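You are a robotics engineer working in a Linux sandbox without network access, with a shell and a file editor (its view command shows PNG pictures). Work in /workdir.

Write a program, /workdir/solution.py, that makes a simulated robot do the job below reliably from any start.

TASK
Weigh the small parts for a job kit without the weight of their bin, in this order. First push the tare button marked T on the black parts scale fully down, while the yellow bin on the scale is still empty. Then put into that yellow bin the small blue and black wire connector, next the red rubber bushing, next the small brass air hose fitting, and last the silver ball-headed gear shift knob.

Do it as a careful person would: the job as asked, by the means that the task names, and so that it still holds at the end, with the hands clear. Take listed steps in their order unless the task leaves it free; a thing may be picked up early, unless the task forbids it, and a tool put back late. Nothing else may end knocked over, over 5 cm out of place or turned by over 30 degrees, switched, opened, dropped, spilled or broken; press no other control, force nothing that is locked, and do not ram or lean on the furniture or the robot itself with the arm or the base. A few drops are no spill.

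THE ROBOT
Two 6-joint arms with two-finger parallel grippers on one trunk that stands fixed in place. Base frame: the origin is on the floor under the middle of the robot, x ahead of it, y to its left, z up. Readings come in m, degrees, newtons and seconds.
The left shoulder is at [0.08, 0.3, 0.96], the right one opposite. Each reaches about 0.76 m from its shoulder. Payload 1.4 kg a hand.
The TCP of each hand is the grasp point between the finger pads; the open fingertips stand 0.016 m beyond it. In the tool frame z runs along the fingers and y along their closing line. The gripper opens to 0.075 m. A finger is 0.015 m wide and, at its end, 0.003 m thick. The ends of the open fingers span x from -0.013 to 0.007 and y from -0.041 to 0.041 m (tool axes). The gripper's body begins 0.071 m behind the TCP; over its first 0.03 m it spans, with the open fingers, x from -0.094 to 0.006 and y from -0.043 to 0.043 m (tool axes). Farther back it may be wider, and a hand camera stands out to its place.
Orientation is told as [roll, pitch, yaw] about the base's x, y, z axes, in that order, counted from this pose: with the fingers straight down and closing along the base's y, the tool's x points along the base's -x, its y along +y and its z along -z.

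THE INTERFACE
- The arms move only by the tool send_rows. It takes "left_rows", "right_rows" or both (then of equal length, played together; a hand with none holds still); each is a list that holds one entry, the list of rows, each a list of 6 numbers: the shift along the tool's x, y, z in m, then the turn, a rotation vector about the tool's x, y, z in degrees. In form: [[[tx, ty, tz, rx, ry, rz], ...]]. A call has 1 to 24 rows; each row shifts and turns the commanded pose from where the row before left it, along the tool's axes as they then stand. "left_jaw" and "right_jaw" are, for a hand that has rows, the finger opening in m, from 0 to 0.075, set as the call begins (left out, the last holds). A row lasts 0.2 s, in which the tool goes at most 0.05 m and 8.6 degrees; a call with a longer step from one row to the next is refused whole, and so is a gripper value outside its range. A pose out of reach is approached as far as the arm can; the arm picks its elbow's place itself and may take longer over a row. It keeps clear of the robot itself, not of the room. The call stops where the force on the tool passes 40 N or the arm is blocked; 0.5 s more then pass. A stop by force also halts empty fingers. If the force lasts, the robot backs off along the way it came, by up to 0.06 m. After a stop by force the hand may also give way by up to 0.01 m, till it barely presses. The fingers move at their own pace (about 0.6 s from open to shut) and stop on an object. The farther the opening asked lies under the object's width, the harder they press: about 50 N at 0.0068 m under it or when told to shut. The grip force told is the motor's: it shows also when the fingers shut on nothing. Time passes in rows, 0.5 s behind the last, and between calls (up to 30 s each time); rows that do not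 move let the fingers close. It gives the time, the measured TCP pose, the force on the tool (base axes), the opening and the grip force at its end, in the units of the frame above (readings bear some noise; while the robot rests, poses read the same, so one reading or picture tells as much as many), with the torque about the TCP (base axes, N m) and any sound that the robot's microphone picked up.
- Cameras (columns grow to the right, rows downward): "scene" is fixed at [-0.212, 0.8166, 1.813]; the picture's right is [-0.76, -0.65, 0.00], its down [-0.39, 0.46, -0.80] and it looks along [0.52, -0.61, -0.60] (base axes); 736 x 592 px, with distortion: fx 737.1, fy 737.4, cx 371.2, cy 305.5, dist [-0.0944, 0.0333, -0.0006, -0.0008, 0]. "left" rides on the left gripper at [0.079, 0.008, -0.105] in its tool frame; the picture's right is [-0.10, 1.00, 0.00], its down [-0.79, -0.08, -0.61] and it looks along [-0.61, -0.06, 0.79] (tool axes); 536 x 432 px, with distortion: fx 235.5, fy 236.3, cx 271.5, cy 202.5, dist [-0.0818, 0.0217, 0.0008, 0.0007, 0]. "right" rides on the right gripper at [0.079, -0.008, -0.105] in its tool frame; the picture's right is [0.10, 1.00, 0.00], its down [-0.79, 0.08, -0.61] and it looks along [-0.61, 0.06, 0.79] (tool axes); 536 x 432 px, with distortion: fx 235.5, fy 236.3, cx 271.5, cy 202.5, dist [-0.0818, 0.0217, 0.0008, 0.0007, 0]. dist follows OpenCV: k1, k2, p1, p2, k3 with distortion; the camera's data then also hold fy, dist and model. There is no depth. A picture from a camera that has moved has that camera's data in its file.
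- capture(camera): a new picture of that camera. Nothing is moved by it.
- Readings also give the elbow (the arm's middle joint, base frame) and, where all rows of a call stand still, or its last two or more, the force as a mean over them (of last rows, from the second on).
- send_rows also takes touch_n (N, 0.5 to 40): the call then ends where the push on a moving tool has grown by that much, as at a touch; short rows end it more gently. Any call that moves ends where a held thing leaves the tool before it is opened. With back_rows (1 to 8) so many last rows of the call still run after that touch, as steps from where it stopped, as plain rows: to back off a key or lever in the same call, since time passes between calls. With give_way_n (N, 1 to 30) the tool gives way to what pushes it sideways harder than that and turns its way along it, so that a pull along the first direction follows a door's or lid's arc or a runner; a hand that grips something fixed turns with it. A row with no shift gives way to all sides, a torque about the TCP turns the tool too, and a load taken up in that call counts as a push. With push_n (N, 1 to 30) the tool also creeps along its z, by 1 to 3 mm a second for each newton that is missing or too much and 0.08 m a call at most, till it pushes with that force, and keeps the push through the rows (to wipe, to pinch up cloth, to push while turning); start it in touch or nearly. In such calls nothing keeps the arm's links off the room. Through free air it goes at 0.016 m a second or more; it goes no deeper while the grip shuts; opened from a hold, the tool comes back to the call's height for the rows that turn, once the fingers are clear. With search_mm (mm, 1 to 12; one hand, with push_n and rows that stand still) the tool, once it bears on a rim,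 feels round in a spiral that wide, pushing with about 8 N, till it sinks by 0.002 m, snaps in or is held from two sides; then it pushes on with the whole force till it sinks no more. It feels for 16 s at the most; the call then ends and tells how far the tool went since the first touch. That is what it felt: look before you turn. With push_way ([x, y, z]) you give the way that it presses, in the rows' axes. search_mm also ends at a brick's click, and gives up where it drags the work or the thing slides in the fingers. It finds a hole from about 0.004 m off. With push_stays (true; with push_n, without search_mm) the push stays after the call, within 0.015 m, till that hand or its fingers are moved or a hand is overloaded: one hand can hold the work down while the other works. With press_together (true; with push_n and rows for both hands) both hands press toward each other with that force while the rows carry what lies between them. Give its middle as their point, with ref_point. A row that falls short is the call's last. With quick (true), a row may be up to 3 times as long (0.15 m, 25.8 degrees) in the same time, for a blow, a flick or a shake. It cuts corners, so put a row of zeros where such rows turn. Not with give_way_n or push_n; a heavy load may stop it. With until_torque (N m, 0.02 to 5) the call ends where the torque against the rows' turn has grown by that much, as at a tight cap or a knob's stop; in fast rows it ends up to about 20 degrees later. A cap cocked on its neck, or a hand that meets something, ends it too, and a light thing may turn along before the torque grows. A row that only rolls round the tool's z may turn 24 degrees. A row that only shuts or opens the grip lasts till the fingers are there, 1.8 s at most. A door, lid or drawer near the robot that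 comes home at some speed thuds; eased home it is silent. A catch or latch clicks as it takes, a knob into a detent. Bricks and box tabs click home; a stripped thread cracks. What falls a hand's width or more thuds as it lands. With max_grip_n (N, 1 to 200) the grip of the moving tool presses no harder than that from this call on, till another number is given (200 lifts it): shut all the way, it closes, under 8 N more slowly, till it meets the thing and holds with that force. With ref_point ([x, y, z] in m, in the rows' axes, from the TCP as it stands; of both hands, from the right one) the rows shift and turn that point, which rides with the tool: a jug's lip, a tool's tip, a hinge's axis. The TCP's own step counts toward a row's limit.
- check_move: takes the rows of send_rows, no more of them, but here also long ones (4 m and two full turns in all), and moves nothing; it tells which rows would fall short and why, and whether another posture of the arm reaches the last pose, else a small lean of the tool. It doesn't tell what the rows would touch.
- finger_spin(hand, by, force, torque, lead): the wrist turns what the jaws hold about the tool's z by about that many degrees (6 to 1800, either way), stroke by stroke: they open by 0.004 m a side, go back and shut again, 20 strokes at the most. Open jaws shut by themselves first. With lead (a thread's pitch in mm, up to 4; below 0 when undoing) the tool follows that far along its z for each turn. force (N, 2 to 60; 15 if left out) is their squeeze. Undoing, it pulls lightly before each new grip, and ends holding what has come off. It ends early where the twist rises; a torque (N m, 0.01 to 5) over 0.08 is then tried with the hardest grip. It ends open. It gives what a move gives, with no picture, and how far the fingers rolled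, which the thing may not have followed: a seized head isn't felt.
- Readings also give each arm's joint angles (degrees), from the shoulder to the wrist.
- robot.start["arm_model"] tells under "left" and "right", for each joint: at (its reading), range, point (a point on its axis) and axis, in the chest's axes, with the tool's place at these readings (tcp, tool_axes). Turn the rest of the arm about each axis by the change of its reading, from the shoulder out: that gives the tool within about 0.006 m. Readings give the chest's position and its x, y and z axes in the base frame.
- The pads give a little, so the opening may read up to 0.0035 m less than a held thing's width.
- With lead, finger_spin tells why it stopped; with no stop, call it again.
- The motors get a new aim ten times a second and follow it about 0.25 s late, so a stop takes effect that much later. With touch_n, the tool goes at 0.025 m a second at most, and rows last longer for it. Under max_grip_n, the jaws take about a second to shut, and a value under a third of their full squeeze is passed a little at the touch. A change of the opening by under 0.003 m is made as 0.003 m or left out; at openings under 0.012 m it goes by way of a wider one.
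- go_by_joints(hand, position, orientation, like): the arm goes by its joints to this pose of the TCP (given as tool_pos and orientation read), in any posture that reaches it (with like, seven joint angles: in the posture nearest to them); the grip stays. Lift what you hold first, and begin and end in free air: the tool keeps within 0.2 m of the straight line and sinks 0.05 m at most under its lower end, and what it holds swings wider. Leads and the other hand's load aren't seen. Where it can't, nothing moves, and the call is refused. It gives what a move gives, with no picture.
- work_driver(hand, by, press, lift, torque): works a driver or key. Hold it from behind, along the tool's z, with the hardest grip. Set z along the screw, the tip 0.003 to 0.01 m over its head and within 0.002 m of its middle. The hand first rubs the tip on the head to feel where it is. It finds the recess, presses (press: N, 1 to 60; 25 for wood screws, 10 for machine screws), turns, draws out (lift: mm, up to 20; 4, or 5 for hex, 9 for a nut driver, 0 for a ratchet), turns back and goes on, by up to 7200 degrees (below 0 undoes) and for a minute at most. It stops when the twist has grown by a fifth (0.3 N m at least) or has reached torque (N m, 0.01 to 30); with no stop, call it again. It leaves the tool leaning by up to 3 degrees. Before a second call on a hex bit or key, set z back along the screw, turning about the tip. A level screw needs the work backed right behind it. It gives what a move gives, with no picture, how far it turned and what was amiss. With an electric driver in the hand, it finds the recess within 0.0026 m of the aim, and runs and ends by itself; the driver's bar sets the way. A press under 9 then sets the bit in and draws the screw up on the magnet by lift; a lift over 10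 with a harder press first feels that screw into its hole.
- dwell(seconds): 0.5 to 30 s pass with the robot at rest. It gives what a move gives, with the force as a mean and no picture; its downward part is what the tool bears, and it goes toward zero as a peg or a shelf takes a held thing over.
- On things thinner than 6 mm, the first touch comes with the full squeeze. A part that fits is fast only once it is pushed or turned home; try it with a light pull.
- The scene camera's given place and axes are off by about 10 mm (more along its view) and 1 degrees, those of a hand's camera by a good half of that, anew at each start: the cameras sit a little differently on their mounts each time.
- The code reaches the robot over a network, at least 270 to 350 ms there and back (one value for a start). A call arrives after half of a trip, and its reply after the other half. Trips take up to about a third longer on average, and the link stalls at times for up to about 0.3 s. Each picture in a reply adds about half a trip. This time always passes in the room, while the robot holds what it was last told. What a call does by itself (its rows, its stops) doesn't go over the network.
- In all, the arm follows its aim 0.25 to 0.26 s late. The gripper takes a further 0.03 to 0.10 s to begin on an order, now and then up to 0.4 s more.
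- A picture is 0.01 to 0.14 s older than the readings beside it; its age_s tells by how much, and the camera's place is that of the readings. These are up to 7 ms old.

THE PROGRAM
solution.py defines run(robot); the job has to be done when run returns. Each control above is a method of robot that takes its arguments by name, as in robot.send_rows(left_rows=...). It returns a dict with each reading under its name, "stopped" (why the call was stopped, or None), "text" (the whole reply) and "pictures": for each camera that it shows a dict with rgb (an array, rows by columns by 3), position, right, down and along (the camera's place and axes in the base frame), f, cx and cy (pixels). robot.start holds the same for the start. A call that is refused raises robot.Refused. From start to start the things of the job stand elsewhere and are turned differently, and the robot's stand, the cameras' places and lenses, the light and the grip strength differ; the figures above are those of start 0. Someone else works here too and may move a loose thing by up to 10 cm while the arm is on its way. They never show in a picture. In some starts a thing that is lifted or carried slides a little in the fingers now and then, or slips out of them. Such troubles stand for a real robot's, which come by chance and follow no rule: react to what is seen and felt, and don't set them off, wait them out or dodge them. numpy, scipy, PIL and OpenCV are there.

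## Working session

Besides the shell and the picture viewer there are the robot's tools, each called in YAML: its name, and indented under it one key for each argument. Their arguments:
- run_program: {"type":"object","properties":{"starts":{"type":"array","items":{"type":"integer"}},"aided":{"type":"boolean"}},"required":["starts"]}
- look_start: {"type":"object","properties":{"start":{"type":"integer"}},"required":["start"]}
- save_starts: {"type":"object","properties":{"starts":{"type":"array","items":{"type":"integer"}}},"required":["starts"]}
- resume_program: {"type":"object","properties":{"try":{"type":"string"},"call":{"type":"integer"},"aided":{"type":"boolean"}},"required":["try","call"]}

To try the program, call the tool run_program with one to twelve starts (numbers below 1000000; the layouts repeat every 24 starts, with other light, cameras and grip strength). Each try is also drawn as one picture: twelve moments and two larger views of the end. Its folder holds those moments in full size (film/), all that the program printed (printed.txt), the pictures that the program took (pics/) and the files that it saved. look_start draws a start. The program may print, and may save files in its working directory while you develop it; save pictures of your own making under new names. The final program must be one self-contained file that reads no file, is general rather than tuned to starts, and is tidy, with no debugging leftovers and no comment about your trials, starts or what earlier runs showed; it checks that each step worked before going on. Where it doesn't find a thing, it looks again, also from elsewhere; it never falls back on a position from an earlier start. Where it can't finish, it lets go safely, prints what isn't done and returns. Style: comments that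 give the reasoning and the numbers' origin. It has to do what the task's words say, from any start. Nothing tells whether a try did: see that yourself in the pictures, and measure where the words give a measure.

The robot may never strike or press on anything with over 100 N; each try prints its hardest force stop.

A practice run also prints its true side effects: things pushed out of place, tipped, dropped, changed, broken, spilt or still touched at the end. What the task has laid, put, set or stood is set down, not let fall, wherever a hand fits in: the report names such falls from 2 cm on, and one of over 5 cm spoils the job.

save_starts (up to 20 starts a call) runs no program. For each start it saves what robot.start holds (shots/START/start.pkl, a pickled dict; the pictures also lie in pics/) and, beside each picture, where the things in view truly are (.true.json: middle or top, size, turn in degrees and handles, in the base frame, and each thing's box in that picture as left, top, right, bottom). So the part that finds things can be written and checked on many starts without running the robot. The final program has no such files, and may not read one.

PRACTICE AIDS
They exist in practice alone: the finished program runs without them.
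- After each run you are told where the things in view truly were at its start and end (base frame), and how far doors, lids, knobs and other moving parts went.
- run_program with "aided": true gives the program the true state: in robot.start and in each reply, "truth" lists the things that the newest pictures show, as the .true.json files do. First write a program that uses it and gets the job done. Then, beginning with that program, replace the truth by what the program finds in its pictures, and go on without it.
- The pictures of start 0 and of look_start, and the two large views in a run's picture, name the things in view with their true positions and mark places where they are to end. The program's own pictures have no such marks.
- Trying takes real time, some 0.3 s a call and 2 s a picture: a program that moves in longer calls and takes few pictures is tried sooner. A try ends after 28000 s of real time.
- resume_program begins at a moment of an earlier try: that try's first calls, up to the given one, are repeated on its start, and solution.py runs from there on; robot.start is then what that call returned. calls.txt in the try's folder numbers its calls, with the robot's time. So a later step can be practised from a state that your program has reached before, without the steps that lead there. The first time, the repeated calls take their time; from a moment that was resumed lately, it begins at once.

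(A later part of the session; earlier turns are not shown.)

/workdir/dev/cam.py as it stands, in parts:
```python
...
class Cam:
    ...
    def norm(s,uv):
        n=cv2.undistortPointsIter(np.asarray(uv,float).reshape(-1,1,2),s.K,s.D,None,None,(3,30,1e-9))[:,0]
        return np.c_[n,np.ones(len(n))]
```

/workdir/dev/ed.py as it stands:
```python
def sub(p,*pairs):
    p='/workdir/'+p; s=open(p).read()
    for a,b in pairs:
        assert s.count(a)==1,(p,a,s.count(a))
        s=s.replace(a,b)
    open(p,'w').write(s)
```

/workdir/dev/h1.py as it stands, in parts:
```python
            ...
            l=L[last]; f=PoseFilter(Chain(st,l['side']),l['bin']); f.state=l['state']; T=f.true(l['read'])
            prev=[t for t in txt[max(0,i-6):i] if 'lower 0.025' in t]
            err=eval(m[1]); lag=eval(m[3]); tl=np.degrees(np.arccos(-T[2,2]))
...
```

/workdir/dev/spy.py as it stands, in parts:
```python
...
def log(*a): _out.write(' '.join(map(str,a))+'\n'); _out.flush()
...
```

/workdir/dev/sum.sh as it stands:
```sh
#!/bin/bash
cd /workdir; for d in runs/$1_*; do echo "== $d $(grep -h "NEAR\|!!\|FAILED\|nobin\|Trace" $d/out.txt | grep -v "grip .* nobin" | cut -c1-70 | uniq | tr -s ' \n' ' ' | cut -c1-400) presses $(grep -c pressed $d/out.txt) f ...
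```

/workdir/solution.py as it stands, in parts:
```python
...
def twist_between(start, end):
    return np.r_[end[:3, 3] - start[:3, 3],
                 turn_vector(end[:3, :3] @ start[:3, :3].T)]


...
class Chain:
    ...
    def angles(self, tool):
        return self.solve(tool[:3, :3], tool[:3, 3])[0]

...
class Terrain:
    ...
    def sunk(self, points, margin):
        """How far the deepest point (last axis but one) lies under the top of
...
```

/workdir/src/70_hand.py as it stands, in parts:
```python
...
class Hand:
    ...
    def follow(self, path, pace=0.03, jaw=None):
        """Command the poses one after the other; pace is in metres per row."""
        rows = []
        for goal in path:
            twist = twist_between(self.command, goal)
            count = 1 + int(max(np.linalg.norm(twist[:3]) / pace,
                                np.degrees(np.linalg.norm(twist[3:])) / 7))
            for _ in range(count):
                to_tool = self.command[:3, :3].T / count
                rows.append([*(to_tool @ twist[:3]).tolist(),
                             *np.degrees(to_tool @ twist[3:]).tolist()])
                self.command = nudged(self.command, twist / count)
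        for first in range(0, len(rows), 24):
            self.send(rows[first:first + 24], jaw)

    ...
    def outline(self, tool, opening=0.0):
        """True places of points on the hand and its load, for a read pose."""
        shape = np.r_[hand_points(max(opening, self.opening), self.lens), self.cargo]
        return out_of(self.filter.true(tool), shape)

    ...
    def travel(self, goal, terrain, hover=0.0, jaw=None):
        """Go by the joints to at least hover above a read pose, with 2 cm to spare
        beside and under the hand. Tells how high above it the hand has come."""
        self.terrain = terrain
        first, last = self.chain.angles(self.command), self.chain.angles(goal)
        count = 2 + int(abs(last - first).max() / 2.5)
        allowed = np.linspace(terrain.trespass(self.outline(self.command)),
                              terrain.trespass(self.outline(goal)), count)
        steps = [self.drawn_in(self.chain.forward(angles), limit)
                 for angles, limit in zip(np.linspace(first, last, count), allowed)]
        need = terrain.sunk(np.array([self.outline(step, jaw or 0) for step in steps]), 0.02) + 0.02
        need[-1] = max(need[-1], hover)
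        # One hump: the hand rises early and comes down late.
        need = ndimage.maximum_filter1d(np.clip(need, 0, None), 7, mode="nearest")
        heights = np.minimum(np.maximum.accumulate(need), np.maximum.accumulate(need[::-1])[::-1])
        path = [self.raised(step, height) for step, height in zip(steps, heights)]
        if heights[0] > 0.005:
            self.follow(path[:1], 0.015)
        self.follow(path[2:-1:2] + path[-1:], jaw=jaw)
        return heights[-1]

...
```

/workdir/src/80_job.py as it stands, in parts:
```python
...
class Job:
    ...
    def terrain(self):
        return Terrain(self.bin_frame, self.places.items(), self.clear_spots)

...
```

resume_program:
  try: "016_start88"
  call: 92
  aided: true

```text
start 88: the program ran to its end; ended at 361 s after 65 calls; force stops 0; side effects: none; picture: runs/021_start88/film.png
truly, at the start (base frame, m): parts scale tare button middle [0.544, -0.115, 0.949], slid to -0.0 (shut 0.0, open 0.002); wire connector middle [0.548, -0.188, 0.947], turned 79.0 degrees; parts bin middle [0.648, -0.06, 0.986], turned 180.0 degrees; sway bar bushing middle [0.581, -0.26, 0.943], turned -4.0 degrees; air fitting middle [0.621, 0.214, 0.949], turned -32.0 degrees; shift knob middle [0.697, 0.096, 0.947], turned -79.0 degrees; wheel cleaner bottle middle [0.627, 0.413, 1.042], turned -120.0 degrees; onboard air compressor middle [0.72, -0.412, 0.984], turned -170.0 degrees; parts scale middle [0.63, -0.06, 0.939], turned -90.0 degrees; race number card middle [0.703, -0.092, 0.93], its own corners [[0.589, -0.144, 0.931], [0.785, -0.186, 0.93], [0.816, -0.04, 0.93], [0.621, 0.003, 0.93]], 100% lying open; shop vacuum switch middle [0.632, -0.075, 0.677], turned to -0.0 degrees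 (shut 0.0, open 50.0); sunglasses middle [0.795, -0.26, 0.95], turned -180.0 degrees; bench grinder switch middle [0.809, 0.215, 0.961], turned to -0.0 degrees (shut 0.0, open 50.0); vacuum floor nozzle middle [0.744, 0.118, 0.673], turned -90.0 degrees
truly, at the end (base frame, m): parts scale tare button middle [0.544, -0.115, 0.949], slid to -0.0 (shut 0.0, open 0.002); wire connector middle [0.642, -0.106, 0.968], turned 51.0 degrees; parts bin middle [0.631, -0.055, 0.986], turned -176.0 degrees; sway bar bushing middle [0.648, -0.031, 0.965], turned 30.0 degrees; air fitting middle [0.641, 0.01, 0.97], turned -83.0 degrees; shift knob middle [0.697, 0.096, 0.947], turned -79.0 degrees; parts scale middle [0.63, -0.06, 0.939], turned -90.0 degrees; race number card middle [0.703, -0.092, 0.93], its own corners [[0.589, -0.144, 0.931], [0.785, -0.186, 0.93], [0.816, -0.04, 0.93], [0.621, 0.003, 0.93]], 100% lying open; code reader middle [0.854, -0.026, 0.94], turned -100.0 degrees; bench grinder stone middle [0.895, 0.08, 1.045], turned to 0.0 degrees (shut 0.0, open 360.0); sunglasses middle [0.795, -0.26, 0.95], turned -180.0 degrees; microfiber rag middle [0.932, -0.065, 1.134], its own corners [[0.979, -0.057, 1.085], [0.885, -0.06, 1.089], [0.89, -0.068, 1.077], [0.983, -0.066, 1.08]], 15% lying open; bench grinder switch middle [0.809, 0.215, 0.961], turned to -0.0 degrees (shut 0.0, open 50.0); onboard air compressor middle [0.72, -0.412, 0.984], turned -170.0 degrees; shop vacuum switch middle [0.632, -0.075, 0.677], turned to -0.0 degrees (shut 0.0, open 50.0); wheel cleaner bottle middle [0.627, 0.413, 1.042], turned -120.0 degrees
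truly, parts that move: parts scale tare button slides from 0 (shut) to 2 (open) mm: -0 at the start, -0 to -0 on the way, -0 at the end; shop vacuum switch turns from 0 (shut) to 50 (open) degrees: -0 at the start, -0 to -0 on the way, -0 at the end; bench grinder switch turns from 0 (shut) to 50 (open) degrees: -0 at the start, -0 to -0 on the way, -0 at the end; bench grinder stone turns from 0 (shut) to 360 (open) degrees: 0 at the start, 0 to 0 on the way, 0 at the end; bench grinder wire wheel turns from 0 (shut) to 360 (open) degrees: 0 at the start, 0 to 0 on the way, 0 at the end
start t215.1 dz0 [60.1  9.6 48.2] [0. 0. 0.] F [7.3, -2.3, -0.6] clear 65 [[0.648, -0.06, 0.986]]
open t218.1 dz6 [60.1  9.6 48.2] [ 0.1 -1.2  0.5] F [4.6, -2.2, 1.5] clear 29 [[0.648, -0.06, 0.986]]
air n2 t230.4 dz4 [48.8 13.7 48.2] [-1.5  2.5 -1.7] F [-10.8, 4.2, -6.1] clear 109 
air n3 t240.7 dz8 [47.3 15.7 48.2] [-1.6  2.5 -2.5] F [-0.8, 0.9, -2.3] clear 116 
air n4 t251.2 dz-2 [45.7 17.8 48.3] [-1.6  3.5 -2.1] F [-13.0, 6.9, -7.0] clear 104 
air n5 t261.7 dz1 [44.2 19.8 48.3] [-1.   2.2 -1.8] F [-10.5, 5.0, -7.0] clear 107 
air n6 t272.6 dz-8 [42.4 21.9 48.3] [-1.1  3.7 -2.4] F [-10.1, 4.4, -7.7] clear 102 
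air n8 t284.4 dz-10 [38.8 26.  48.3] [-0.4  3.1 -2.5] F [-6.0, 3.9, -6.1] clear 111 
half speed t304.8 dz-4 [42.5 30.1 48.3] [-0.5  1.8 -1.7] F [-2.7, 2.7, -3.6] clear 50 [[0.648, -0.06, 0.986]]
z0.03 t317.6 dz-7 [39.7 30.1 48.3] [ 0.   1.1 -0.5] F [-5.5, 2.6, -5.5] clear 76 [[0.648, -0.06, 0.986]]
z0.02 t331.9 dz-6 [40.6 30.1 48.3] [-0.1  1.7 -2. ] F [-0.9, 0.2, -2.4] clear 68 [[0.648, -0.06, 0.986]]
z0.01 t346.4 dz-7 [41.6 30.1 48.3] [-0.6  2.3 -1.3] F [-9.4, 5.5, -6.2] clear 57 [[0.648, -0.06, 0.986]]
z0.00 t360.4 dz-1 [42.5 30.1 48.3] [-0.7  2.5 -3.2] F [8.0, -3.8, 1.9] clear 55 [[0.631, -0.055, 0.986]]
```

```bash
cd /workdir
for f in runs/01[456]_*/out.txt; do awk -v f=$f '/set down/{s=$0} /lower 0.0 err/{split(f,a,"/"); print a[2], s, "|", $0}' $f; done | sed -e 's/set down//' -e 's/yaw.*fall/fall/' -e 's/lower 0.0//' | tr -s ' ' | awk '{f=0; for(i=1;i<=NF;i++) if($i=="fall") f=$(i+1); if (f>=10 || $0 ~ /err \[[-0-9]*, [-0-9]*, -[4-9]/) print}'; for f in runs/01[456]_*/out.txt; do grep -h "lower 0.0 err" $f; done | sed 's/.*err \[[^,]*, [^,]*, \([^]]*\)\].*/\1/' | sort -n | uniq -c | tr '\n' ';'; echo;  for f in runs/01[456]_*/out.txt; do grep -h "lower 0 err" $f; done | sed 's/.*err \[[^,]*, [^,]*, \([^]]*\)\].*/\1/' | sort -n | uniq -c | tr '\n' ';'
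```

```text
014_start113 right h29 t42 r-67 room8 [9, -50, 34] fall 19 | err [0, -2, -3] [0, 1, 0] lag [0, 0, -11]
014_start113 left h-24 t35 r-36 room19 [-3, 46, 25] fall 10 | err [0, 1, -2] [0, 0, 0] lag [1, -1, -4]
014_start113 left h7 t47 r-15 room23 [5, 57, 27] fall 9 | err [0, 1, -4] [0, 0, 0] lag [2, -1, -3]
014_start43 right h9 t55 r0 room16 [11, -48, 27] fall 12 | err [-1, -1, 1] [0, 0, 0] lag [0, 0, -6]
014_start43 left h-51 t46 r-39 room19 [-3, -21, 25] fall 10 | err [0, 1, -2] [0, 0, 0] lag [0, 0, -8]
014_start43 left h-37 t36 r-34 room17 [0, 52, 33] fall 15 | err [1, 0, -3] [0, 0, 0] lag [2, -2, -1]
014_start51 left h-49 t66 r17 room8 [16, 65, 33] fall 18 | err [-1, 0, 4] [0, -1, 0] lag [0, -1, -5]
014_start51 left h-34 t62 r-37 room19 [2, 51, 49] fall 31 | err [1, 1, 1] [0, 0, 0] lag [3, -1, 1]
014_start53 right h2 t51 r0 room16 [-4, -39, 25] fall 10 | err [0, 0, 0] [0, 0, 0] lag [0, 1, -6]
014_start53 left h-52 t63 r21 room15 [22, 51, 26] fall 11 | err [0, 1, 2] [0, 0, 0] lag [1, -1, -6]
014_start53 left h-25 t58 r-29 room19 [-1, 52, 34] fall 16 | err [0, 0, 0] [0, 0, 0] lag [4, -2, 1]
014_start60 right h41 t38 r-50 room12 [8, -34, 29] fall 14 | err [-1, -1, 0] [0, 0, 0] lag [0, 1, -6]
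014_start60 right h2 t45 r0 room16 [5, -23, 31] fall 15 | err [0, -1, -2] [0, 0, 0] lag [0, 1, -7]
014_start60 left h-36 t50 r-42 room17 [3, 25, 25] fall 10 | err [0, 1, -1] [0, 0, 0] lag [0, -2, -9]
014_start60 left h-20 t54 r-6 room20 [0, 43, 36] fall 18 | err [0, 1, 0] [0, 0, 0] lag [2, -3, 0]
014_start89 right h14 t51 r4 room10 [13, -17, 27] fall 12 | err [-1, 0, -3] [0, 0, 0] lag [-1, 2, -9]
014_start89 right h29 t55 r16 room15 [13, 8, 33] fall 16 | err [0, -1, -2] [0, 0, 0] lag [0, 2, -4]
014_start89 left h-37 t34 r43 room17 [15, 58, 25] fall 10 | err [0, 0, -5] [0, 0, 0] lag [1, -2, -9]
014_start89 left h-52 t49 r-38 room19 [-17, -32, 30] fall 12 | err [-2, 1, -1] [0, 0, 0] lag [1, -2, -2]
015_start48 right h2 t55 r0 room9 [8, -34, 29] fall 14 | err [0, -1, 2] [0, 0, 0] lag [1, 1, -6]
015_start48 left h-39 t55 r-22 room16 [21, -60, 25] fall 10 | err [0, 0, -4] [0, 0, 0] lag [1, -1, -8]
015_start48 left h-20 t41 r-64 room19 [-1, 55, 36] fall 18 | err [-1, 0, 1] [0, 0, 0] lag [1, -3, 1]
015_start49 right h0 t60 r0 room18 [7, -41, 35] fall 20 | err [0, -1, -2] [0, 0, 0] lag [0, 1, -9]
015_start49 right h7 t55 r5 room8 [10, -26, 37] fall 21 | err [0, 0, -2] [0, 0, 0] lag [1, 2, -6]
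015_start49 left h-30 t59 r-40 room11 [19, 25, 25] fall 10 | err [0, 0, 0] [0, 0, 0] lag [1, -2, -6]
015_start49 left h-15 t58 r-22 room18 [-11, 55, 37] fall 19 | err [0, 1, -4] [0, 0, 0] lag [3, -2, -1]
015_start50 right h38 t54 r28 room5 [15, -17, 42] fall 27 | err [0, -1, 4] [0, -1, 0] lag [0, 1, -2]
015_start50 left h-36 t58 r-40 room17 [19, 1, 28] fall 11 | err [-1, 0, -3] [0, 0, 0] lag [2, 1, -6]
015_start50 left h-15 t55 r-25 room20 [25, 30, 25] fall 10 | err [1, 1, 2] [0, 0, 0] lag [1, -1, -6]
015_start50 left h-60 t62 r12 room16 [-1, 56, 29] fall 11 | err [-2, 0, 1] [0, 0, 1] lag [-2, 1, -14]
015_start52 right h2 t47 r0 room13 [17, -49, 25] fall 10 | err [1, 0, -2] [0, 0, 0] lag [-1, 0, -9]
015_start52 left h-10 t51 r0 room23 [-1, 53, 30] fall 12 | err [0, 0, -2] [0, 0, 0] lag [2, -2, -1]
015_start54 right h19 t54 r5 room16 [0, -20, 29] fall 14 | err [0, 0, 2] [0, 0, 0] lag [0, 1, -6]
015_start54 left h-31 t51 r-21 room20 [22, -60, 25] fall 10 | err [0, 2, -1] [0, 0, 0] lag [-1, -2, -4]
015_start54 left h-43 t43 r-33 room19 [-18, 9, 31] fall 13 | err [1, 1, -2] [0, 0, 0] lag [2, -3, -2]
015_start55 left h-43 t52 r30 room24 [21, 61, 27] fall 12 | err [-1, -1, -1] [0, 0, 0] lag [2, 1, -5]
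015_start55 left h-36 t48 r-40 room18 [-6, 55, 38] fall 20 | err [1, 1, -3] [0, 0, 0] lag [3, -3, -1]
015_start56 left h-62 t71 r-50 room5 [15, -36, 32] fall 17 | err [0, 1, 2] [0, 0, 0] lag [1, 0, -6]
015_start56 right h23 t57 r12 room4 [10, -6, 40] fall 24 | err [0, 0, 0] [0, 0, 0] lag [1, 1, 1]
015_start56 left h-16 t54 r-25 room13 [27, 38, 25] fall 10 | err [0, 0, 1] [0, 0, 0] lag [0, -1, -6]
015_start56 left h-28 t50 r-36 room15 [9, 51, 32] fall 14 | err [0, 0, 0] [0, 0, 0] lag [3, -1, -2]
015_start57 right h19 t52 r-9 room4 [20, -24, 38] fall 23 | err [0, 0, 4] [0, 0, 0] lag [0, 2, -3]
015_start57 right h23 t56 r11 room10 [16, -2, 33] fall 17 | err [1, -1, -2] [0, 0, 0] lag [1, 1, -9]
015_start57 left h-15 t55 r-20 room10 [25, 45, 25] fall 10 | err [-1, -1, -3] [0, 0, 0] lag [2, 1, -8]
015_start57 left h-26 t55 r-29 room17 [-7, 51, 35] fall 17 | err [0, 1, -1] [0, 0, 0] lag [4, 0, -1]
015_start58 right h15 t49 r13 room17 [16, -48, 26] fall 11 | err [0, -1, 1] [0, 0, 0] lag [1, 0, -8]
015_start58 left h-33 t50 r-50 room7 [-11, 49, 32] fall 17 | err [1, 0, -1] [0, 0, 0] lag [2, -1, -2]
015_start58 left h-15 t63 r-15 room24 [2, 57, 39] fall 21 | err [1, 2, 0] [0, 0, 0] lag [3, -1, 1]
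015_start59 left h-34 t36 r-50 room14 [-14, 50, 25] fall 10 | err [0, 0, 1] [0, 0, 0] lag [2, -2, -7]
015_start59 left h-78 t63 r15 room26 [13, 62, 35] fall 17 | err [0, 0, -3] [0, 0, 0] lag [4, 1, -1]
016_start61 right h3 t56 r0 room13 [8, -43, 25] fall 10 | err [-1, 0, 3] [0, 0, 0] lag [1, 2, -5]
016_start61 left h-42 t54 r-21 room19 [14, -60, 28] fall 13 | err [0, 0, -4] [0, 0, 0] lag [1, 0, -7]
016_start61 left h-43 t40 r-48 room17 [-1, 51, 32] fall 14 | err [0, 1, 0] [0, 0, 0] lag [3, -2, 2]
016_start62 left h-58 t54 r22 room18 [15, 57, 25] fall 10 | err [-1, 1, 0] [0, 0, 0] lag [1, 2, -4]
016_start62 left h-22 t53 r-42 room20 [-10, 53, 37] fall 19 | err [0, 1, 0] [0, 0, 0] lag [2, -2, 0]
016_start63 right h8 t55 r0 room17 [6, -48, 27] fall 12 | err [0, -1, -3] [0, 0, 0] lag [0, 1, -9]
016_start63 left h11 t49 r2 room22 [1, 56, 35] fall 17 | err [1, 0, -1] [0, 0, 0] lag [2, 0, -2]
016_start66 left h-65 t39 r17 room20 [12, 44, 25] fall 10 | err [-1, -1, -1] [0, 0, 0] lag [1, 0, -7]
016_start66 left h-69 t54 r-48 room37 [-21, 39, 31] fall 13 | err [1, 0, -2] [0, 0, 0] lag [1, -4, -6]
016_start74 right h28 t53 r17 room4 [15, -27, 37] fall 22 | err [1, 0, 1] [0, 0, 0] lag [0, 2, -2]
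016_start74 left h-24 t51 r-34 room18 [15, 38, 25] fall 10 | err [-1, 0, 2] [0, 0, 0] lag [0, -1, -6]
016_start74 left h-12 t49 r-34 room25 [-12, 44, 34] fall 16 | err [0, 0, 0] [0, 0, 0] lag [2, -1, 3]
016_start76 left h-53 t48 r24 room25 [10, 62, 25] fall 10 | err [-1, -1, 2] [0, 0, 0] lag [0, -2, -2]
016_start76 left h-79 t71 r0 room23 [0, 54, 38] fall 20 | err [0, 0, 1] [0, 0, 0] lag [1, 0, -1]
016_start80 left h-63 t72 r-48 room7 [16, -35, 33] fall 18 | err [-1, 0, -5] [0, 0, 0] lag [-1, -1, -11]
016_start80 right h29 t60 r16 room5 [15, 6, 38] fall 22 | err [0, -2, 5] [0, 0, 0] lag [0, 1, -3]
016_start80 left h-52 t56 r22 room15 [20, 54, 25] fall 10 | err [0, 0, 0] [0, 0, 0] lag [2, 0, -4]
016_start80 left h-33 t50 r-75 room20 [-8, 55, 39] fall 21 | err [1, 1, 1] [0, 0, 0] lag [2, -2, 1]
016_start88 right h12 t52 r5 room19 [6, -49, 25] fall 10 | err [-1, 0, 3] [0, 0, 0] lag [1, 0, -4]
016_start88 left h-48 t64 r18 room8 [22, 59, 28] fall 13 | err [0, 1, -9] [0, 1, 0] lag [0, -1, -3]
016_start88 left h-77 t70 r33 room16 [-7, 44, 40] fall 22 | err [1, 1, -5] [0, 1, 0] lag [4, -1, -3]
      1 -9;      3 -5;      4 -4;     11 -3;     16 -2;     15 -1;     19 0;     14 1;     10 2;      4 3;      4 4;      1 5;
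      2 -7;      4 -5;      4 -4;      5 -3;     14 -2;     19 -1;     16 0;     22 1;     12 2;      3 3;      4 4;
```

```bash
cd /workdir/dev; python - <<'EOF'
from ed import sub
sub('src/70_hand.py',
("""            twist = twist_between(self.command, goal)
            count = 1 + int(max(np.linalg.norm(twist[:3]) / pace,
                                np.degrees(np.linalg.norm(twist[3:])) / 7))
""","""            twist = twist_between(self.command, goal)
            # The hand sways when a nearly straight elbow moves briskly, so a row
            # changes its bend by a twelfth at most.
            bends = [max(self.chain.angles(tool)[2], 8) for tool in (self.command, goal)]
            count = 1 + int(max(np.linalg.norm(twist[:3]) / pace, 12 * np.ptp(np.log(bends)),
                                np.degrees(np.linalg.norm(twist[3:])) / 7))
"""),
("""        need = terrain.sunk(np.array([self.outline(step, jaw or 0) for step in steps]), 0.02) + 0.02
        need[-1] = max(need[-1], hover)
""","""        need = terrain.sunk(np.array([self.outline(step, jaw or 0) for step in steps]), 0.02)
        # The soft arm dips as it sets off, so an empty hand starts higher; a part
        # is carried low, so that it would not fall far.
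        need += np.linspace(0.02 if self.holding else 0.04, 0.02, count)
        need[-1] = max(need[-1], hover)
"""),
("""        \"\"\"Go by the joints to at least hover above a read pose, with 2 cm to spare
        beside and under the hand. Tells how high above it the hand has come.\"\"\"""",
"""        \"\"\"Go by the joints to at least hover above a read pose, with 2 cm or more to
        spare beside and under the hand. Tells how high above it the hand has come.\"\"\""""))
EOF
cd ..; cat src/[0-9]*.py dev/spy.py > solution.py; python -c "import solution"; rm -f out.txt; awk 'length>100' src/*.py
```

```text
(no output)
```

run_program:
  starts: [88,73,75,77,81,82]
  aided: true

```text
start 88: the program ran to its end; ended at 290 s after 121 calls; force stops 0; side effects: none; picture: runs/022_start88/film.png
truly, at the start (base frame, m): parts scale tare button middle [0.544, -0.115, 0.949], slid to -0.0 (shut 0.0, open 0.002); wire connector middle [0.548, -0.188, 0.947], turned 79.0 degrees; parts bin middle [0.648, -0.06, 0.986], turned 180.0 degrees; sway bar bushing middle [0.581, -0.26, 0.943], turned -4.0 degrees; air fitting middle [0.621, 0.214, 0.949], turned -32.0 degrees; shift knob middle [0.697, 0.096, 0.947], turned -79.0 degrees; wheel cleaner bottle middle [0.627, 0.413, 1.042], turned -120.0 degrees; onboard air compressor middle [0.72, -0.412, 0.984], turned -170.0 degrees; parts scale middle [0.63, -0.06, 0.939], turned -90.0 degrees; race number card middle [0.703, -0.092, 0.93], its own corners [[0.589, -0.144, 0.931], [0.785, -0.186, 0.93], [0.816, -0.04, 0.93], [0.621, 0.003, 0.93]], 100% lying open; shop vacuum switch middle [0.632, -0.075, 0.677], turned to -0.0 degrees (shut 0.0, open 50.0); sunglasses middle [0.795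, -0.26, 0.95], turned -180.0 degrees; bench grinder switch middle [0.809, 0.215, 0.961], turned to -0.0 degrees (shut 0.0, open 50.0); vacuum floor nozzle middle [0.744, 0.118, 0.673], turned -90.0 degrees
truly, at the end (base frame, m): parts scale tare button middle [0.544, -0.115, 0.949], slid to -0.0 (shut 0.0, open 0.002); wire connector middle [0.653, -0.112, 0.968], turned 65.0 degrees; parts bin middle [0.646, -0.06, 0.985], turned -179.0 degrees; sway bar bushing middle [0.662, -0.04, 0.964], turned 29.0 degrees; air fitting middle [0.671, 0.003, 0.97], turned -67.0 degrees; shift knob middle [0.628, 0.0, 0.971], turned -148.0 degrees; wheel cleaner bottle middle [0.627, 0.413, 1.042], turned -120.0 degrees; onboard air compressor middle [0.72, -0.412, 0.984], turned -170.0 degrees; parts scale middle [0.63, -0.06, 0.939], turned -90.0 degrees; race number card middle [0.703, -0.092, 0.93], its own corners [[0.589, -0.144, 0.931], [0.785, -0.186, 0.93], [0.816, -0.04, 0.93], [0.621, 0.003, 0.93]], 100% lying open; sunglasses middle [0.795, -0.26, 0.95], turned -180.0 degrees; bench grinder switch middle [0.809, 0.215, 0.961], turned to -0.0 degrees (shut 0.0, open 50.0)
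truly, parts that move: parts scale tare button slides from 0 (shut) to 2 (open) mm: -0 at the start, -0 to 2 on the way, -0 at the end; shop vacuum switch turns from 0 (shut) to 50 (open) degrees: -0 at the start, -0 to -0 on the way, -0 at the end; bench grinder switch turns from 0 (shut) to 50 (open) degrees: -0 at the start, -0 to -0 on the way, -0 at the end; bench vise jaw slides from 0 (shut) to 90 (open) mm: 30 at the start, 30 to 30 on the way, 30 at the end; bench vise screw handle turns from -1800 (shut) to 3600 (open) degrees: -0 at the start, -0 to -0 on the way, -0 at the end; bench grinder stone turns from 0 (shut) to 360 (open) degrees: 0 at the start, 0 to 0 on the way, 0 at the end; bench grinder wire wheel turns from 0 (shut) to 360 (open) degrees: 0 at the start, 0 to 0 on the way, 0 at the end

start 73: the program ran to its end; ended at 317 s after 134 calls; force stops 0; side effects: none; picture: runs/022_start73/film.png
truly, at the start (base frame, m): parts scale tare button middle [0.544, -0.065, 0.949], slid to -0.0 (shut 0.0, open 0.002); wire connector middle [0.561, -0.149, 0.947], turned -93.0 degrees; parts bin middle [0.648, -0.01, 0.986], turned 180.0 degrees; sway bar bushing middle [0.598, -0.217, 0.943], turned 153.0 degrees; air fitting middle [0.68, 0.138, 0.949], turned -171.0 degrees; shift knob middle [0.545, 0.164, 0.947], turned 78.0 degrees; wheel cleaner bottle middle [0.627, 0.463, 1.042], turned -120.0 degrees; onboard air compressor middle [0.72, -0.362, 0.984], turned -170.0 degrees; parts scale middle [0.63, -0.01, 0.939], turned -90.0 degrees; race number card middle [0.703, -0.042, 0.93], its own corners [[0.589, -0.094, 0.931], [0.785, -0.136, 0.93], [0.816, 0.01, 0.93], [0.621, 0.053, 0.93]], 100% lying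 open; shop vacuum switch middle [0.632, -0.025, 0.677], turned to -0.0 degrees (shut 0.0, open 50.0); sunglasses middle [0.795, -0.21, 0.95], turned -180.0 degrees; bench grinder switch middle [0.809, 0.265, 0.961], turned to -0.0 degrees (shut 0.0, open 50.0); vacuum floor nozzle middle [0.744, 0.168, 0.673], turned -90.0 degrees; bench vise screw handle middle [0.461, 0.72, 0.94], turned to -0.0 degrees (shut -1800.0, open 3600.0)
truly, at the end (base frame, m): parts scale tare button middle [0.544, -0.065, 0.949], slid to -0.0 (shut 0.0, open 0.002); wire connector middle [0.656, -0.036, 0.968], turned -79.0 degrees; parts bin middle [0.651, -0.007, 0.985], turned 178.0 degrees; sway bar bushing middle [0.672, -0.009, 0.971], turned 160.0 degrees; air fitting middle [0.694, 0.04, 0.97], turned 151.0 degrees; shift knob middle [0.65, 0.028, 0.968], turned -154.0 degrees; wheel cleaner bottle middle [0.627, 0.463, 1.042], turned -120.0 degrees; onboard air compressor middle [0.72, -0.362, 0.984], turned -170.0 degrees; parts scale middle [0.63, -0.01, 0.939], turned -90.0 degrees; bench grinder switch middle [0.809, 0.265, 0.961], turned to -0.0 degrees (shut 0.0, open 50.0); sunglasses middle [0.795, -0.21, 0.95], turned -180.0 degrees; race number card middle [0.703, -0.042, 0.93], its own corners [[0.589, -0.094, 0.931], [0.785, -0.136, 0.93], [0.816, 0.01, 0.93], [0.621, 0.053, 0.93]], 100% lying open
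truly, parts that move: parts scale tare button slides from 0 (shut) to 2 (open) mm: -0 at the start, -0 to 2 on the way, -0 at the end; shop vacuum switch turns from 0 (shut) to 50 (open) degrees: -0 at the start, -0 to -0 on the way, -0 at the end; bench grinder switch turns from 0 (shut) to 50 (open) degrees: -0 at the start, -0 to -0 on the way, -0 at the end; bench vise screw handle turns from -1800 (shut) to 3600 (open) degrees: -0 at the start, -0 to -0 on the way, -0 at the end; bench grinder stone turns from 0 (shut) to 360 (open) degrees: 0 at the start, 0 to 0 on the way, 0 at the end; bench grinder wire wheel turns from 0 (shut) to 360 (open) degrees: 0 at the start, 0 to 0 on the way, 0 at the end

start 75: the program ran to its end; ended at 271 s after 120 calls; force stops 0; side effects: none; picture: runs/022_start75/film.png
truly, at the start (base frame, m): parts scale tare button middle [0.544, -0.165, 0.949], slid to -0.0 (shut 0.0, open 0.002); wire connector middle [0.586, -0.305, 0.947], turned 121.0 degrees; parts bin middle [0.648, -0.11, 0.986], turned 180.0 degrees; sway bar bushing middle [0.685, -0.326, 0.943], turned 128.0 degrees; air fitting middle [0.616, 0.201, 0.949], turned 133.0 degrees; shift knob middle [0.71, 0.053, 0.947], turned 7.0 degrees; wheel cleaner bottle middle [0.627, 0.363, 1.042], turned -120.0 degrees; parts scale middle [0.63, -0.11, 0.939], turned -90.0 degrees; bench vise screw handle middle [0.461, 0.62, 0.94], turned to -0.0 degrees (shut -1800.0, open 3600.0); race number card middle [0.703, -0.142, 0.93], its own corners [[0.589, -0.194, 0.931], [0.785, -0.236, 0.93], [0.816, -0.09, 0.93], [0.621, -0.047, 0.93]], 100% lying open; onboard air compressor middle [0.72, -0.462, 0.984], turned -170.0 degrees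; shop vacuum switch middle [0.632, -0.125, 0.677], turned to -0.0 degrees (shut 0.0, open 50.0); sunglasses middle [0.795, -0.31, 0.95], turned -180.0 degrees; bench grinder switch middle [0.809, 0.165, 0.961], turned to -0.0 degrees (shut 0.0, open 50.0)
truly, at the end (base frame, m): parts scale tare button middle [0.544, -0.165, 0.949], slid to -0.0 (shut 0.0, open 0.002); wire connector middle [0.669, -0.159, 0.968], turned 113.0 degrees; parts bin middle [0.647, -0.11, 0.985], turned -179.0 degrees; sway bar bushing middle [0.662, -0.092, 0.964], turned 153.0 degrees; air fitting middle [0.669, -0.052, 0.97], turned 76.0 degrees; shift knob middle [0.63, -0.07, 0.968], turned 48.0 degrees; wheel cleaner bottle middle [0.627, 0.363, 1.042], turned -120.0 degrees; parts scale middle [0.63, -0.11, 0.939], turned -90.0 degrees; onboard air compressor middle [0.72, -0.462, 0.984], turned -170.0 degrees; race number card middle [0.703, -0.142, 0.93], its own corners [[0.589, -0.194, 0.931], [0.785, -0.236, 0.93], [0.816, -0.09, 0.93], [0.621, -0.047, 0.93]], 100% lying open; sunglasses middle [0.795, -0.31, 0.95], turned -180.0 degrees; bench grinder switch middle [0.809, 0.165, 0.961], turned to -0.0 degrees (shut 0.0, open 50.0)
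truly, parts that move: parts scale tare button slides from 0 (shut) to 2 (open) mm: -0 at the start, -0 to 2 on the way, -0 at the end; bench vise screw handle turns from -1800 (shut) to 3600 (open) degrees: -0 at the start, -0 to -0 on the way, -0 at the end; shop vacuum switch turns from 0 (shut) to 50 (open) degrees: -0 at the start, -0 to -0 on the way, -0 at the end; bench grinder switch turns from 0 (shut) to 50 (open) degrees: -0 at the start, -0 to -0 on the way, -0 at the end; bench vise jaw slides from 0 (shut) to 90 (open) mm: 30 at the start, 30 to 30 on the way, 30 at the end; bench grinder stone turns from 0 (shut) to 360 (open) degrees: 0 at the start, 0 to 0 on the way, 0 at the end; bench grinder wire wheel turns from 0 (shut) to 360 (open) degrees: 0 at the start, 0 to 0 on the way, 0 at the end

start 77: the program ran to its end; ended at 289 s after 125 calls; force stops 0; side effects: none; picture: runs/022_start77/film.png
truly, at the start (base frame, m): parts scale tare button middle [0.544, -0.115, 0.949], slid to -0.0 (shut 0.0, open 0.002); wire connector middle [0.541, -0.208, 0.947], turned -35.0 degrees; parts bin middle [0.648, -0.06, 0.986], turned 180.0 degrees; sway bar bushing middle [0.646, -0.275, 0.943], turned 42.0 degrees; air fitting middle [0.587, 0.184, 0.949], turned -125.0 degrees; shift knob middle [0.701, 0.081, 0.947], turned 43.0 degrees; wheel cleaner bottle middle [0.627, 0.413, 1.042], turned -120.0 degrees; parts scale middle [0.63, -0.06, 0.939], turned -90.0 degrees; onboard air compressor middle [0.72, -0.412, 0.984], turned -170.0 degrees; race number card middle [0.703, -0.092, 0.93], its own corners [[0.589, -0.144, 0.931], [0.785, -0.186, 0.93], [0.816, -0.04, 0.93], [0.621, 0.002, 0.93]], 100% lying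 open; shop vacuum switch middle [0.632, -0.075, 0.677], turned to -0.0 degrees (shut 0.0, open 50.0); sunglasses middle [0.795, -0.26, 0.95], turned -180.0 degrees; bench grinder switch middle [0.809, 0.215, 0.961], turned to -0.0 degrees (shut 0.0, open 50.0); vacuum floor nozzle middle [0.744, 0.118, 0.673], turned -90.0 degrees
truly, at the end (base frame, m): parts scale tare button middle [0.544, -0.115, 0.949], slid to -0.0 (shut 0.0, open 0.002); wire connector middle [0.65, -0.091, 0.968], turned -14.0 degrees; parts bin middle [0.648, -0.06, 0.985], turned 180.0 degrees; sway bar bushing middle [0.666, -0.043, 0.964], turned 73.0 degrees; air fitting middle [0.677, 0.001, 0.97], turned 172.0 degrees; shift knob middle [0.64, -0.012, 0.968], turned 47.0 degrees; onboard air compressor middle [0.72, -0.412, 0.984], turned -170.0 degrees; parts scale middle [0.63, -0.06, 0.939], turned -90.0 degrees; race number card middle [0.703, -0.092, 0.93], its own corners [[0.589, -0.144, 0.931], [0.785, -0.186, 0.93], [0.816, -0.04, 0.93], [0.621, 0.002, 0.93]], 100% lying open; sunglasses middle [0.795, -0.26, 0.95], turned -180.0 degrees; bench grinder switch middle [0.809, 0.215, 0.961], turned to -0.0 degrees (shut 0.0, open 50.0)
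truly, parts that move: parts scale tare button slides from 0 (shut) to 2 (open) mm: -0 at the start, -0 to 2 on the way, -0 at the end; shop vacuum switch turns from 0 (shut) to 50 (open) degrees: -0 at the start, -0 to -0 on the way, -0 at the end; bench grinder switch turns from 0 (shut) to 50 (open) degrees: -0 at the start, -0 to -0 on the way, -0 at the end; bench vise jaw slides from 0 (shut) to 90 (open) mm: 30 at the start, 30 to 30 on the way, 30 at the end; bench vise screw handle turns from -1800 (shut) to 3600 (open) degrees: -0 at the start, -0 to -0 on the way, -0 at the end; bench grinder stone turns from 0 (shut) to 360 (open) degrees: 0 at the start, 0 to 0 on the way, 0 at the end; bench grinder wire wheel turns from 0 (shut) to 360 (open) degrees: 0 at the start, 0 to 0 on the way, 0 at the end

start 81: the program ran to its end; ended at 318 s after 133 calls; force stops 0; side effects: none; picture: runs/022_start81/film.png
truly, at the start (base frame, m): parts scale tare button middle [0.544, -0.065, 0.949], slid to -0.0 (shut 0.0, open 0.002); wire connector middle [0.569, -0.198, 0.947], turned -167.0 degrees; parts bin middle [0.648, -0.01, 0.986], turned 180.0 degrees; sway bar bushing middle [0.651, -0.169, 0.943], turned 167.0 degrees; air fitting middle [0.616, 0.297, 0.949], turned -88.0 degrees; shift knob middle [0.618, 0.15, 0.947], turned 71.0 degrees; wheel cleaner bottle middle [0.627, 0.463, 1.042], turned -120.0 degrees; onboard air compressor middle [0.72, -0.362, 0.984], turned -170.0 degrees; parts scale middle [0.63, -0.01, 0.939], turned -90.0 degrees; race number card middle [0.703, -0.042, 0.93], its own corners [[0.589, -0.094, 0.931], [0.785, -0.136, 0.93], [0.816, 0.01, 0.93], [0.621, 0.053, 0.93]], 100% lying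 open; sunglasses middle [0.795, -0.21, 0.95], turned -180.0 degrees; shop vacuum switch middle [0.632, -0.025, 0.677], turned to -0.0 degrees (shut 0.0, open 50.0); bench grinder switch middle [0.809, 0.265, 0.961], turned to -0.0 degrees (shut 0.0, open 50.0); vacuum floor nozzle middle [0.744, 0.168, 0.673], turned -90.0 degrees
truly, at the end (base frame, m): parts scale tare button middle [0.544, -0.065, 0.949], slid to -0.0 (shut 0.0, open 0.002); wire connector middle [0.676, -0.016, 0.968], turned -125.0 degrees; parts bin middle [0.648, -0.01, 0.985], turned 180.0 degrees; sway bar bushing middle [0.675, 0.01, 0.973], turned 177.0 degrees; air fitting middle [0.669, 0.057, 0.97], turned -145.0 degrees; shift knob middle [0.63, 0.029, 0.968], turned 107.0 degrees; wheel cleaner bottle middle [0.627, 0.463, 1.042], turned -120.0 degrees; onboard air compressor middle [0.72, -0.362, 0.984], turned -170.0 degrees; parts scale middle [0.63, -0.01, 0.939], turned -90.0 degrees; bench grinder switch middle [0.809, 0.265, 0.961], turned to -0.0 degrees (shut 0.0, open 50.0); sunglasses middle [0.795, -0.21, 0.95], turned -180.0 degrees; race number card middle [0.703, -0.042, 0.93], its own corners [[0.589, -0.094, 0.931], [0.785, -0.136, 0.93], [0.816, 0.01, 0.93], [0.621, 0.053, 0.93]], 100% lying open
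truly, parts that move: parts scale tare button slides from 0 (shut) to 2 (open) mm: -0 at the start, -0 to 2 on the way, -0 at the end; shop vacuum switch turns from 0 (shut) to 50 (open) degrees: -0 at the start, -0 to -0 on the way, -0 at the end; bench grinder switch turns from 0 (shut) to 50 (open) degrees: -0 at the start, -0 to -0 on the way, -0 at the end; bench grinder stone turns from 0 (shut) to 360 (open) degrees: 0 at the start, 0 to 0 on the way, 0 at the end; bench grinder wire wheel turns from 0 (shut) to 360 (open) degrees: 0 at the start, 0 to 0 on the way, 0 at the end; bench vise jaw slides from 0 (shut) to 90 (open) mm: 30 at the start, 30 to 30 on the way, 30 at the end

start 82: the program ran to its end; ended at 266 s after 121 calls; force stops 0; side effects: none; picture: runs/022_start82/film.png
truly, at the start (base frame, m): parts scale tare button middle [0.544, -0.115, 0.949], slid to -0.0 (shut 0.0, open 0.002); wire connector middle [0.657, -0.291, 0.947], turned 126.0 degrees; parts bin middle [0.648, -0.06, 0.986], turned 180.0 degrees; sway bar bushing middle [0.56, -0.222, 0.943], turned 43.0 degrees; air fitting middle [0.519, 0.211, 0.949], turned 146.0 degrees; shift knob middle [0.54, 0.081, 0.947], turned 152.0 degrees; wheel cleaner bottle middle [0.627, 0.413, 1.042], turned -120.0 degrees; onboard air compressor middle [0.72, -0.412, 0.984], turned -170.0 degrees; parts scale middle [0.63, -0.06, 0.939], turned -90.0 degrees; race number card middle [0.703, -0.092, 0.93], its own corners [[0.589, -0.144, 0.931], [0.785, -0.186, 0.93], [0.816, -0.04, 0.93], [0.621, 0.003, 0.93]], 100% lying open; bench vise screw handle middle [0.461, 0.67, 0.94], turned to -0.0 degrees (shut -1800.0, open 3600.0); shop vacuum switch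 middle [0.632, -0.075, 0.677], turned to -0.0 degrees (shut 0.0, open 50.0); sunglasses middle [0.795, -0.26, 0.95], turned -180.0 degrees; bench vise jaw middle [0.55, 0.67, 1.014], slid to 0.03 (shut 0.0, open 0.09); vacuum floor nozzle middle [0.744, 0.118, 0.673], turned -90.0 degrees
truly, at the end (base frame, m): parts scale tare button middle [0.544, -0.115, 0.949], slid to -0.0 (shut 0.0, open 0.002); wire connector middle [0.675, -0.107, 0.968], turned 108.0 degrees; parts bin middle [0.648, -0.06, 0.985], turned 180.0 degrees; sway bar bushing middle [0.667, -0.037, 0.964], turned 63.0 degrees; air fitting middle [0.676, 0.008, 0.97], turned 121.0 degrees; shift knob middle [0.641, -0.009, 0.983], turned 144.0 degrees; wheel cleaner bottle middle [0.627, 0.413, 1.042], turned -120.0 degrees; onboard air compressor middle [0.72, -0.412, 0.984], turned -170.0 degrees; parts scale middle [0.63, -0.06, 0.939], turned -90.0 degrees; race number card middle [0.703, -0.092, 0.93], its own corners [[0.589, -0.144, 0.931], [0.785, -0.186, 0.93], [0.816, -0.04, 0.93], [0.621, 0.003, 0.93]], 100% lying open; bench vise jaw middle [0.55, 0.67, 1.014], slid to 0.03 (shut 0.0, open 0.09); bench vise screw handle middle [0.461, 0.67, 0.94], turned to -0.0 degrees (shut -1800.0, open 3600.0); sunglasses middle [0.795, -0.26, 0.95], turned -180.0 degrees; bench grinder switch middle [0.809, 0.215, 0.961], turned to -0.0 degrees (shut 0.0, open 50.0)
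truly, parts that move: parts scale tare button slides from 0 (shut) to 2 (open) mm: -0 at the start, -0 to 2 on the way, -0 at the end; bench vise screw handle turns from -1800 (shut) to 3600 (open) degrees: -0 at the start, -0 to -0 on the way, -0 at the end; shop vacuum switch turns from 0 (shut) to 50 (open) degrees: -0 at the start, -0 to -0 on the way, -0 at the end; bench vise jaw slides from 0 (shut) to 90 (open) mm: 30 at the start, 30 to 30 on the way, 30 at the end; bench grinder switch turns from 0 (shut) to 50 (open) degrees: -0 at the start, -0 to -0 on the way, -0 at the end; bench grinder stone turns from 0 (shut) to 360 (open) degrees: 0 at the start, 0 to 0 on the way, 0 at the end; bench grinder wire wheel turns from 0 (shut) to 360 (open) degrees: 0 at the start, 0 to 0 on the way, 0 at the end
```

```bash
cd /workdir; dev/sum.sh 022
```

```text
== runs/022_start73  GRIP FAILED the part is no longer where it was seen  presses 1 falls 16 19 10 19  END 316.8 bin [0.651, -0.007, 0.985] 178.0
== runs/022_start75  presses 1 falls 10 6 20 24  END 270.5 bin [0.647, -0.11, 0.985] -179.0
== runs/022_start77  presses 1 falls 12 6 11 19  END 289.1 bin [0.648, -0.06, 0.985] 180.0
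== runs/022_start81  GRIP FAILED the part is no longer where it was seen  presses 1 falls 15 19 12 20  END 317.9 bin [0.648, -0.01, 0.985] 180.0
== runs/022_start82  NEAR compr 10 NEAR compr 8 NEAR compr 6 NEAR compr 9  presses 1 falls 8 10 13 19  END 266.0 bin [0.648, -0.06, 0.985] 180.0
== runs/022_start88  presses 1 falls 9 7 13 28  END 289.5 bin [0.646, -0.06, 0.985] -179.0
```

View /workdir/runs/022_start82/film.png

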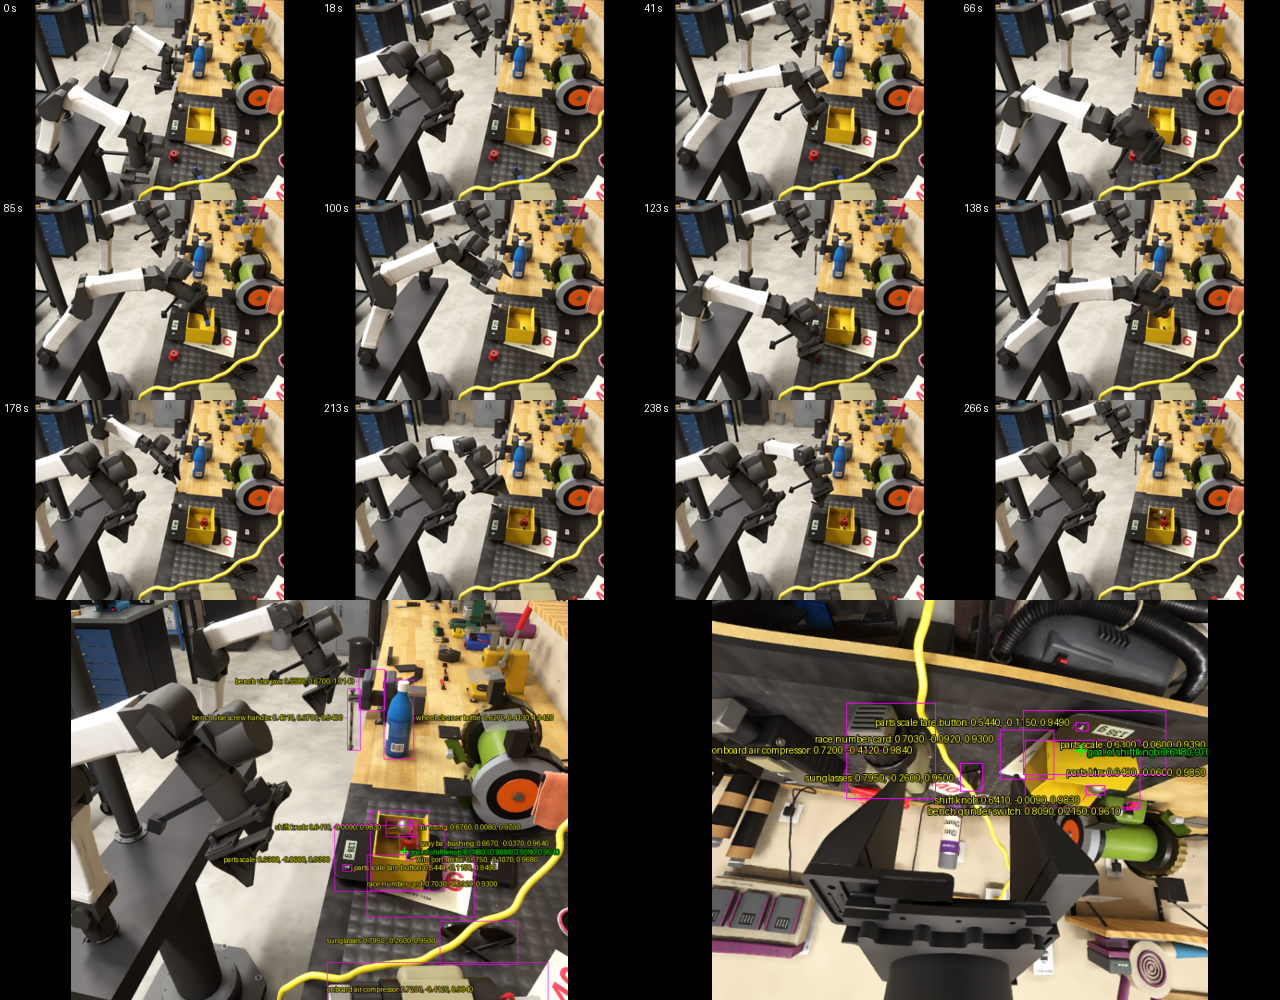

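```bash
cd /workdir; for s in 73 81; do grep -B12 -A12 "GRIP FAILED" runs/022_start$s/out.txt | cut -c1-140; echo ======; done
```

```text
   panel ([-105, -58, 3], 40, True)
   change 0.84
     fitting match 0.52 credit 0.08 [28, 49, 11] yaw 128 tilt 97
  seek air fitting [28, 49, 11] yaw 128 tilt 97 pic 23 truth [28, 47, 22] yaw 153 tilt 0
LOCATE shift knob clock 219.4
   look 24 left look_from knob 
     ft knob match 0.93 credit 0.42 [-107, 172, -1] yaw 77 tilt 0
  seek shift knob [-107, 172, -1] yaw 77 tilt 0 pic 24 truth [-104, 171, -1] yaw 78 tilt 0
  located [-105, 173, -1] yaw 78 tilt 0 truth [-104, 171, -1] yaw 78 tilt 0
  plan price 4.4 w32 open56 left h-41 t41 r2 room54 cpu 4
   look 25 left grip knob 
   aim 0.24 [-1, -2, 1]
  GRIP FAILED the part is no longer where it was seen
LOCATE shift knob clock 246.5
   look 26 left look_from knob 
     ft knob match 0.92 credit 0.24 [-107, 259, -1] yaw 77 tilt 0
  seek shift knob [-107, 259, -1] yaw 77 tilt 0 pic 26 truth [-104, 255, -1] yaw 77 tilt 0
   look 27 left look_from knob 
     ft knob match 0.96 credit 0.45 [-107, 254, -1] yaw 76 tilt 0
  seek shift knob [-107, 254, -1] yaw 76 tilt 0 pic 27 truth [-104, 255, -1] yaw 77 tilt 0
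  located [-108, 255, -1] yaw 76 tilt 0 truth [-104, 255, -1] yaw 77 tilt 0
  plan price 5.6 w32 open56 left h-16 t18 r48 room20 cpu 4
   look 28 left grip knob 
   aim 0.97 [1, -1, 1]
   look 29 left grip knob 
======
LOCATE wire connector clock 48.2
   look 8 right look_from connector 
     nnector match 0.85 credit 0.44 [-80, -189, -2] yaw -164 tilt 0
     nnector match 0.85 credit 0.44 [-79, -189, -2] yaw -163 tilt 0
  seek wire connector [-80, -189, -2] yaw -164 tilt 0 pic 8 truth [-79, -188, -1] yaw -167 tilt 0
  located [-79, -189, -2] yaw -165 tilt 0 truth [-79, -188, -1] yaw -167 tilt 0
  plan price 11.0 w8 open32 right h-20 t42 r3 room55 cpu 6
  plan price 11.0 w8 open32 left h-48 t61 r16 room9 cpu 3
   look 9 left grip connector 
   aim 0.72 [6, 2, 7]
   look 10 left grip connector 
   aim 0.73 [3, 2, 1]
  GRIP FAILED the part is no longer where it was seen
LOCATE wire connector clock 82.1
   look 11 right look_from connector 
     nnector match 0.85 credit 0.44 [-79, -189, -2] yaw -163 tilt 0
     nnector match 0.84 credit 0.43 [-79, -189, -2] yaw -163 tilt 0
  seek wire connector [-79, -189, -2] yaw -163 tilt 0 pic 11 truth [-79, -188, -1] yaw -167 tilt 0
  located [-80, -189, -2] yaw -163 tilt 0 truth [-79, -188, -1] yaw -167 tilt 0
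  plan price 10.4 w8 open32 right h-28 t41 r3 room47 cpu 7
  plan price 13.0 w8 open32 left h-48 t61 r16 room8 cpu 3
   look 12 right grip connector 
   aim 0.78 [0, 0, 0]
   look 13 right grip connector 
   aim 0.77 [0, 0, 0]
======
```

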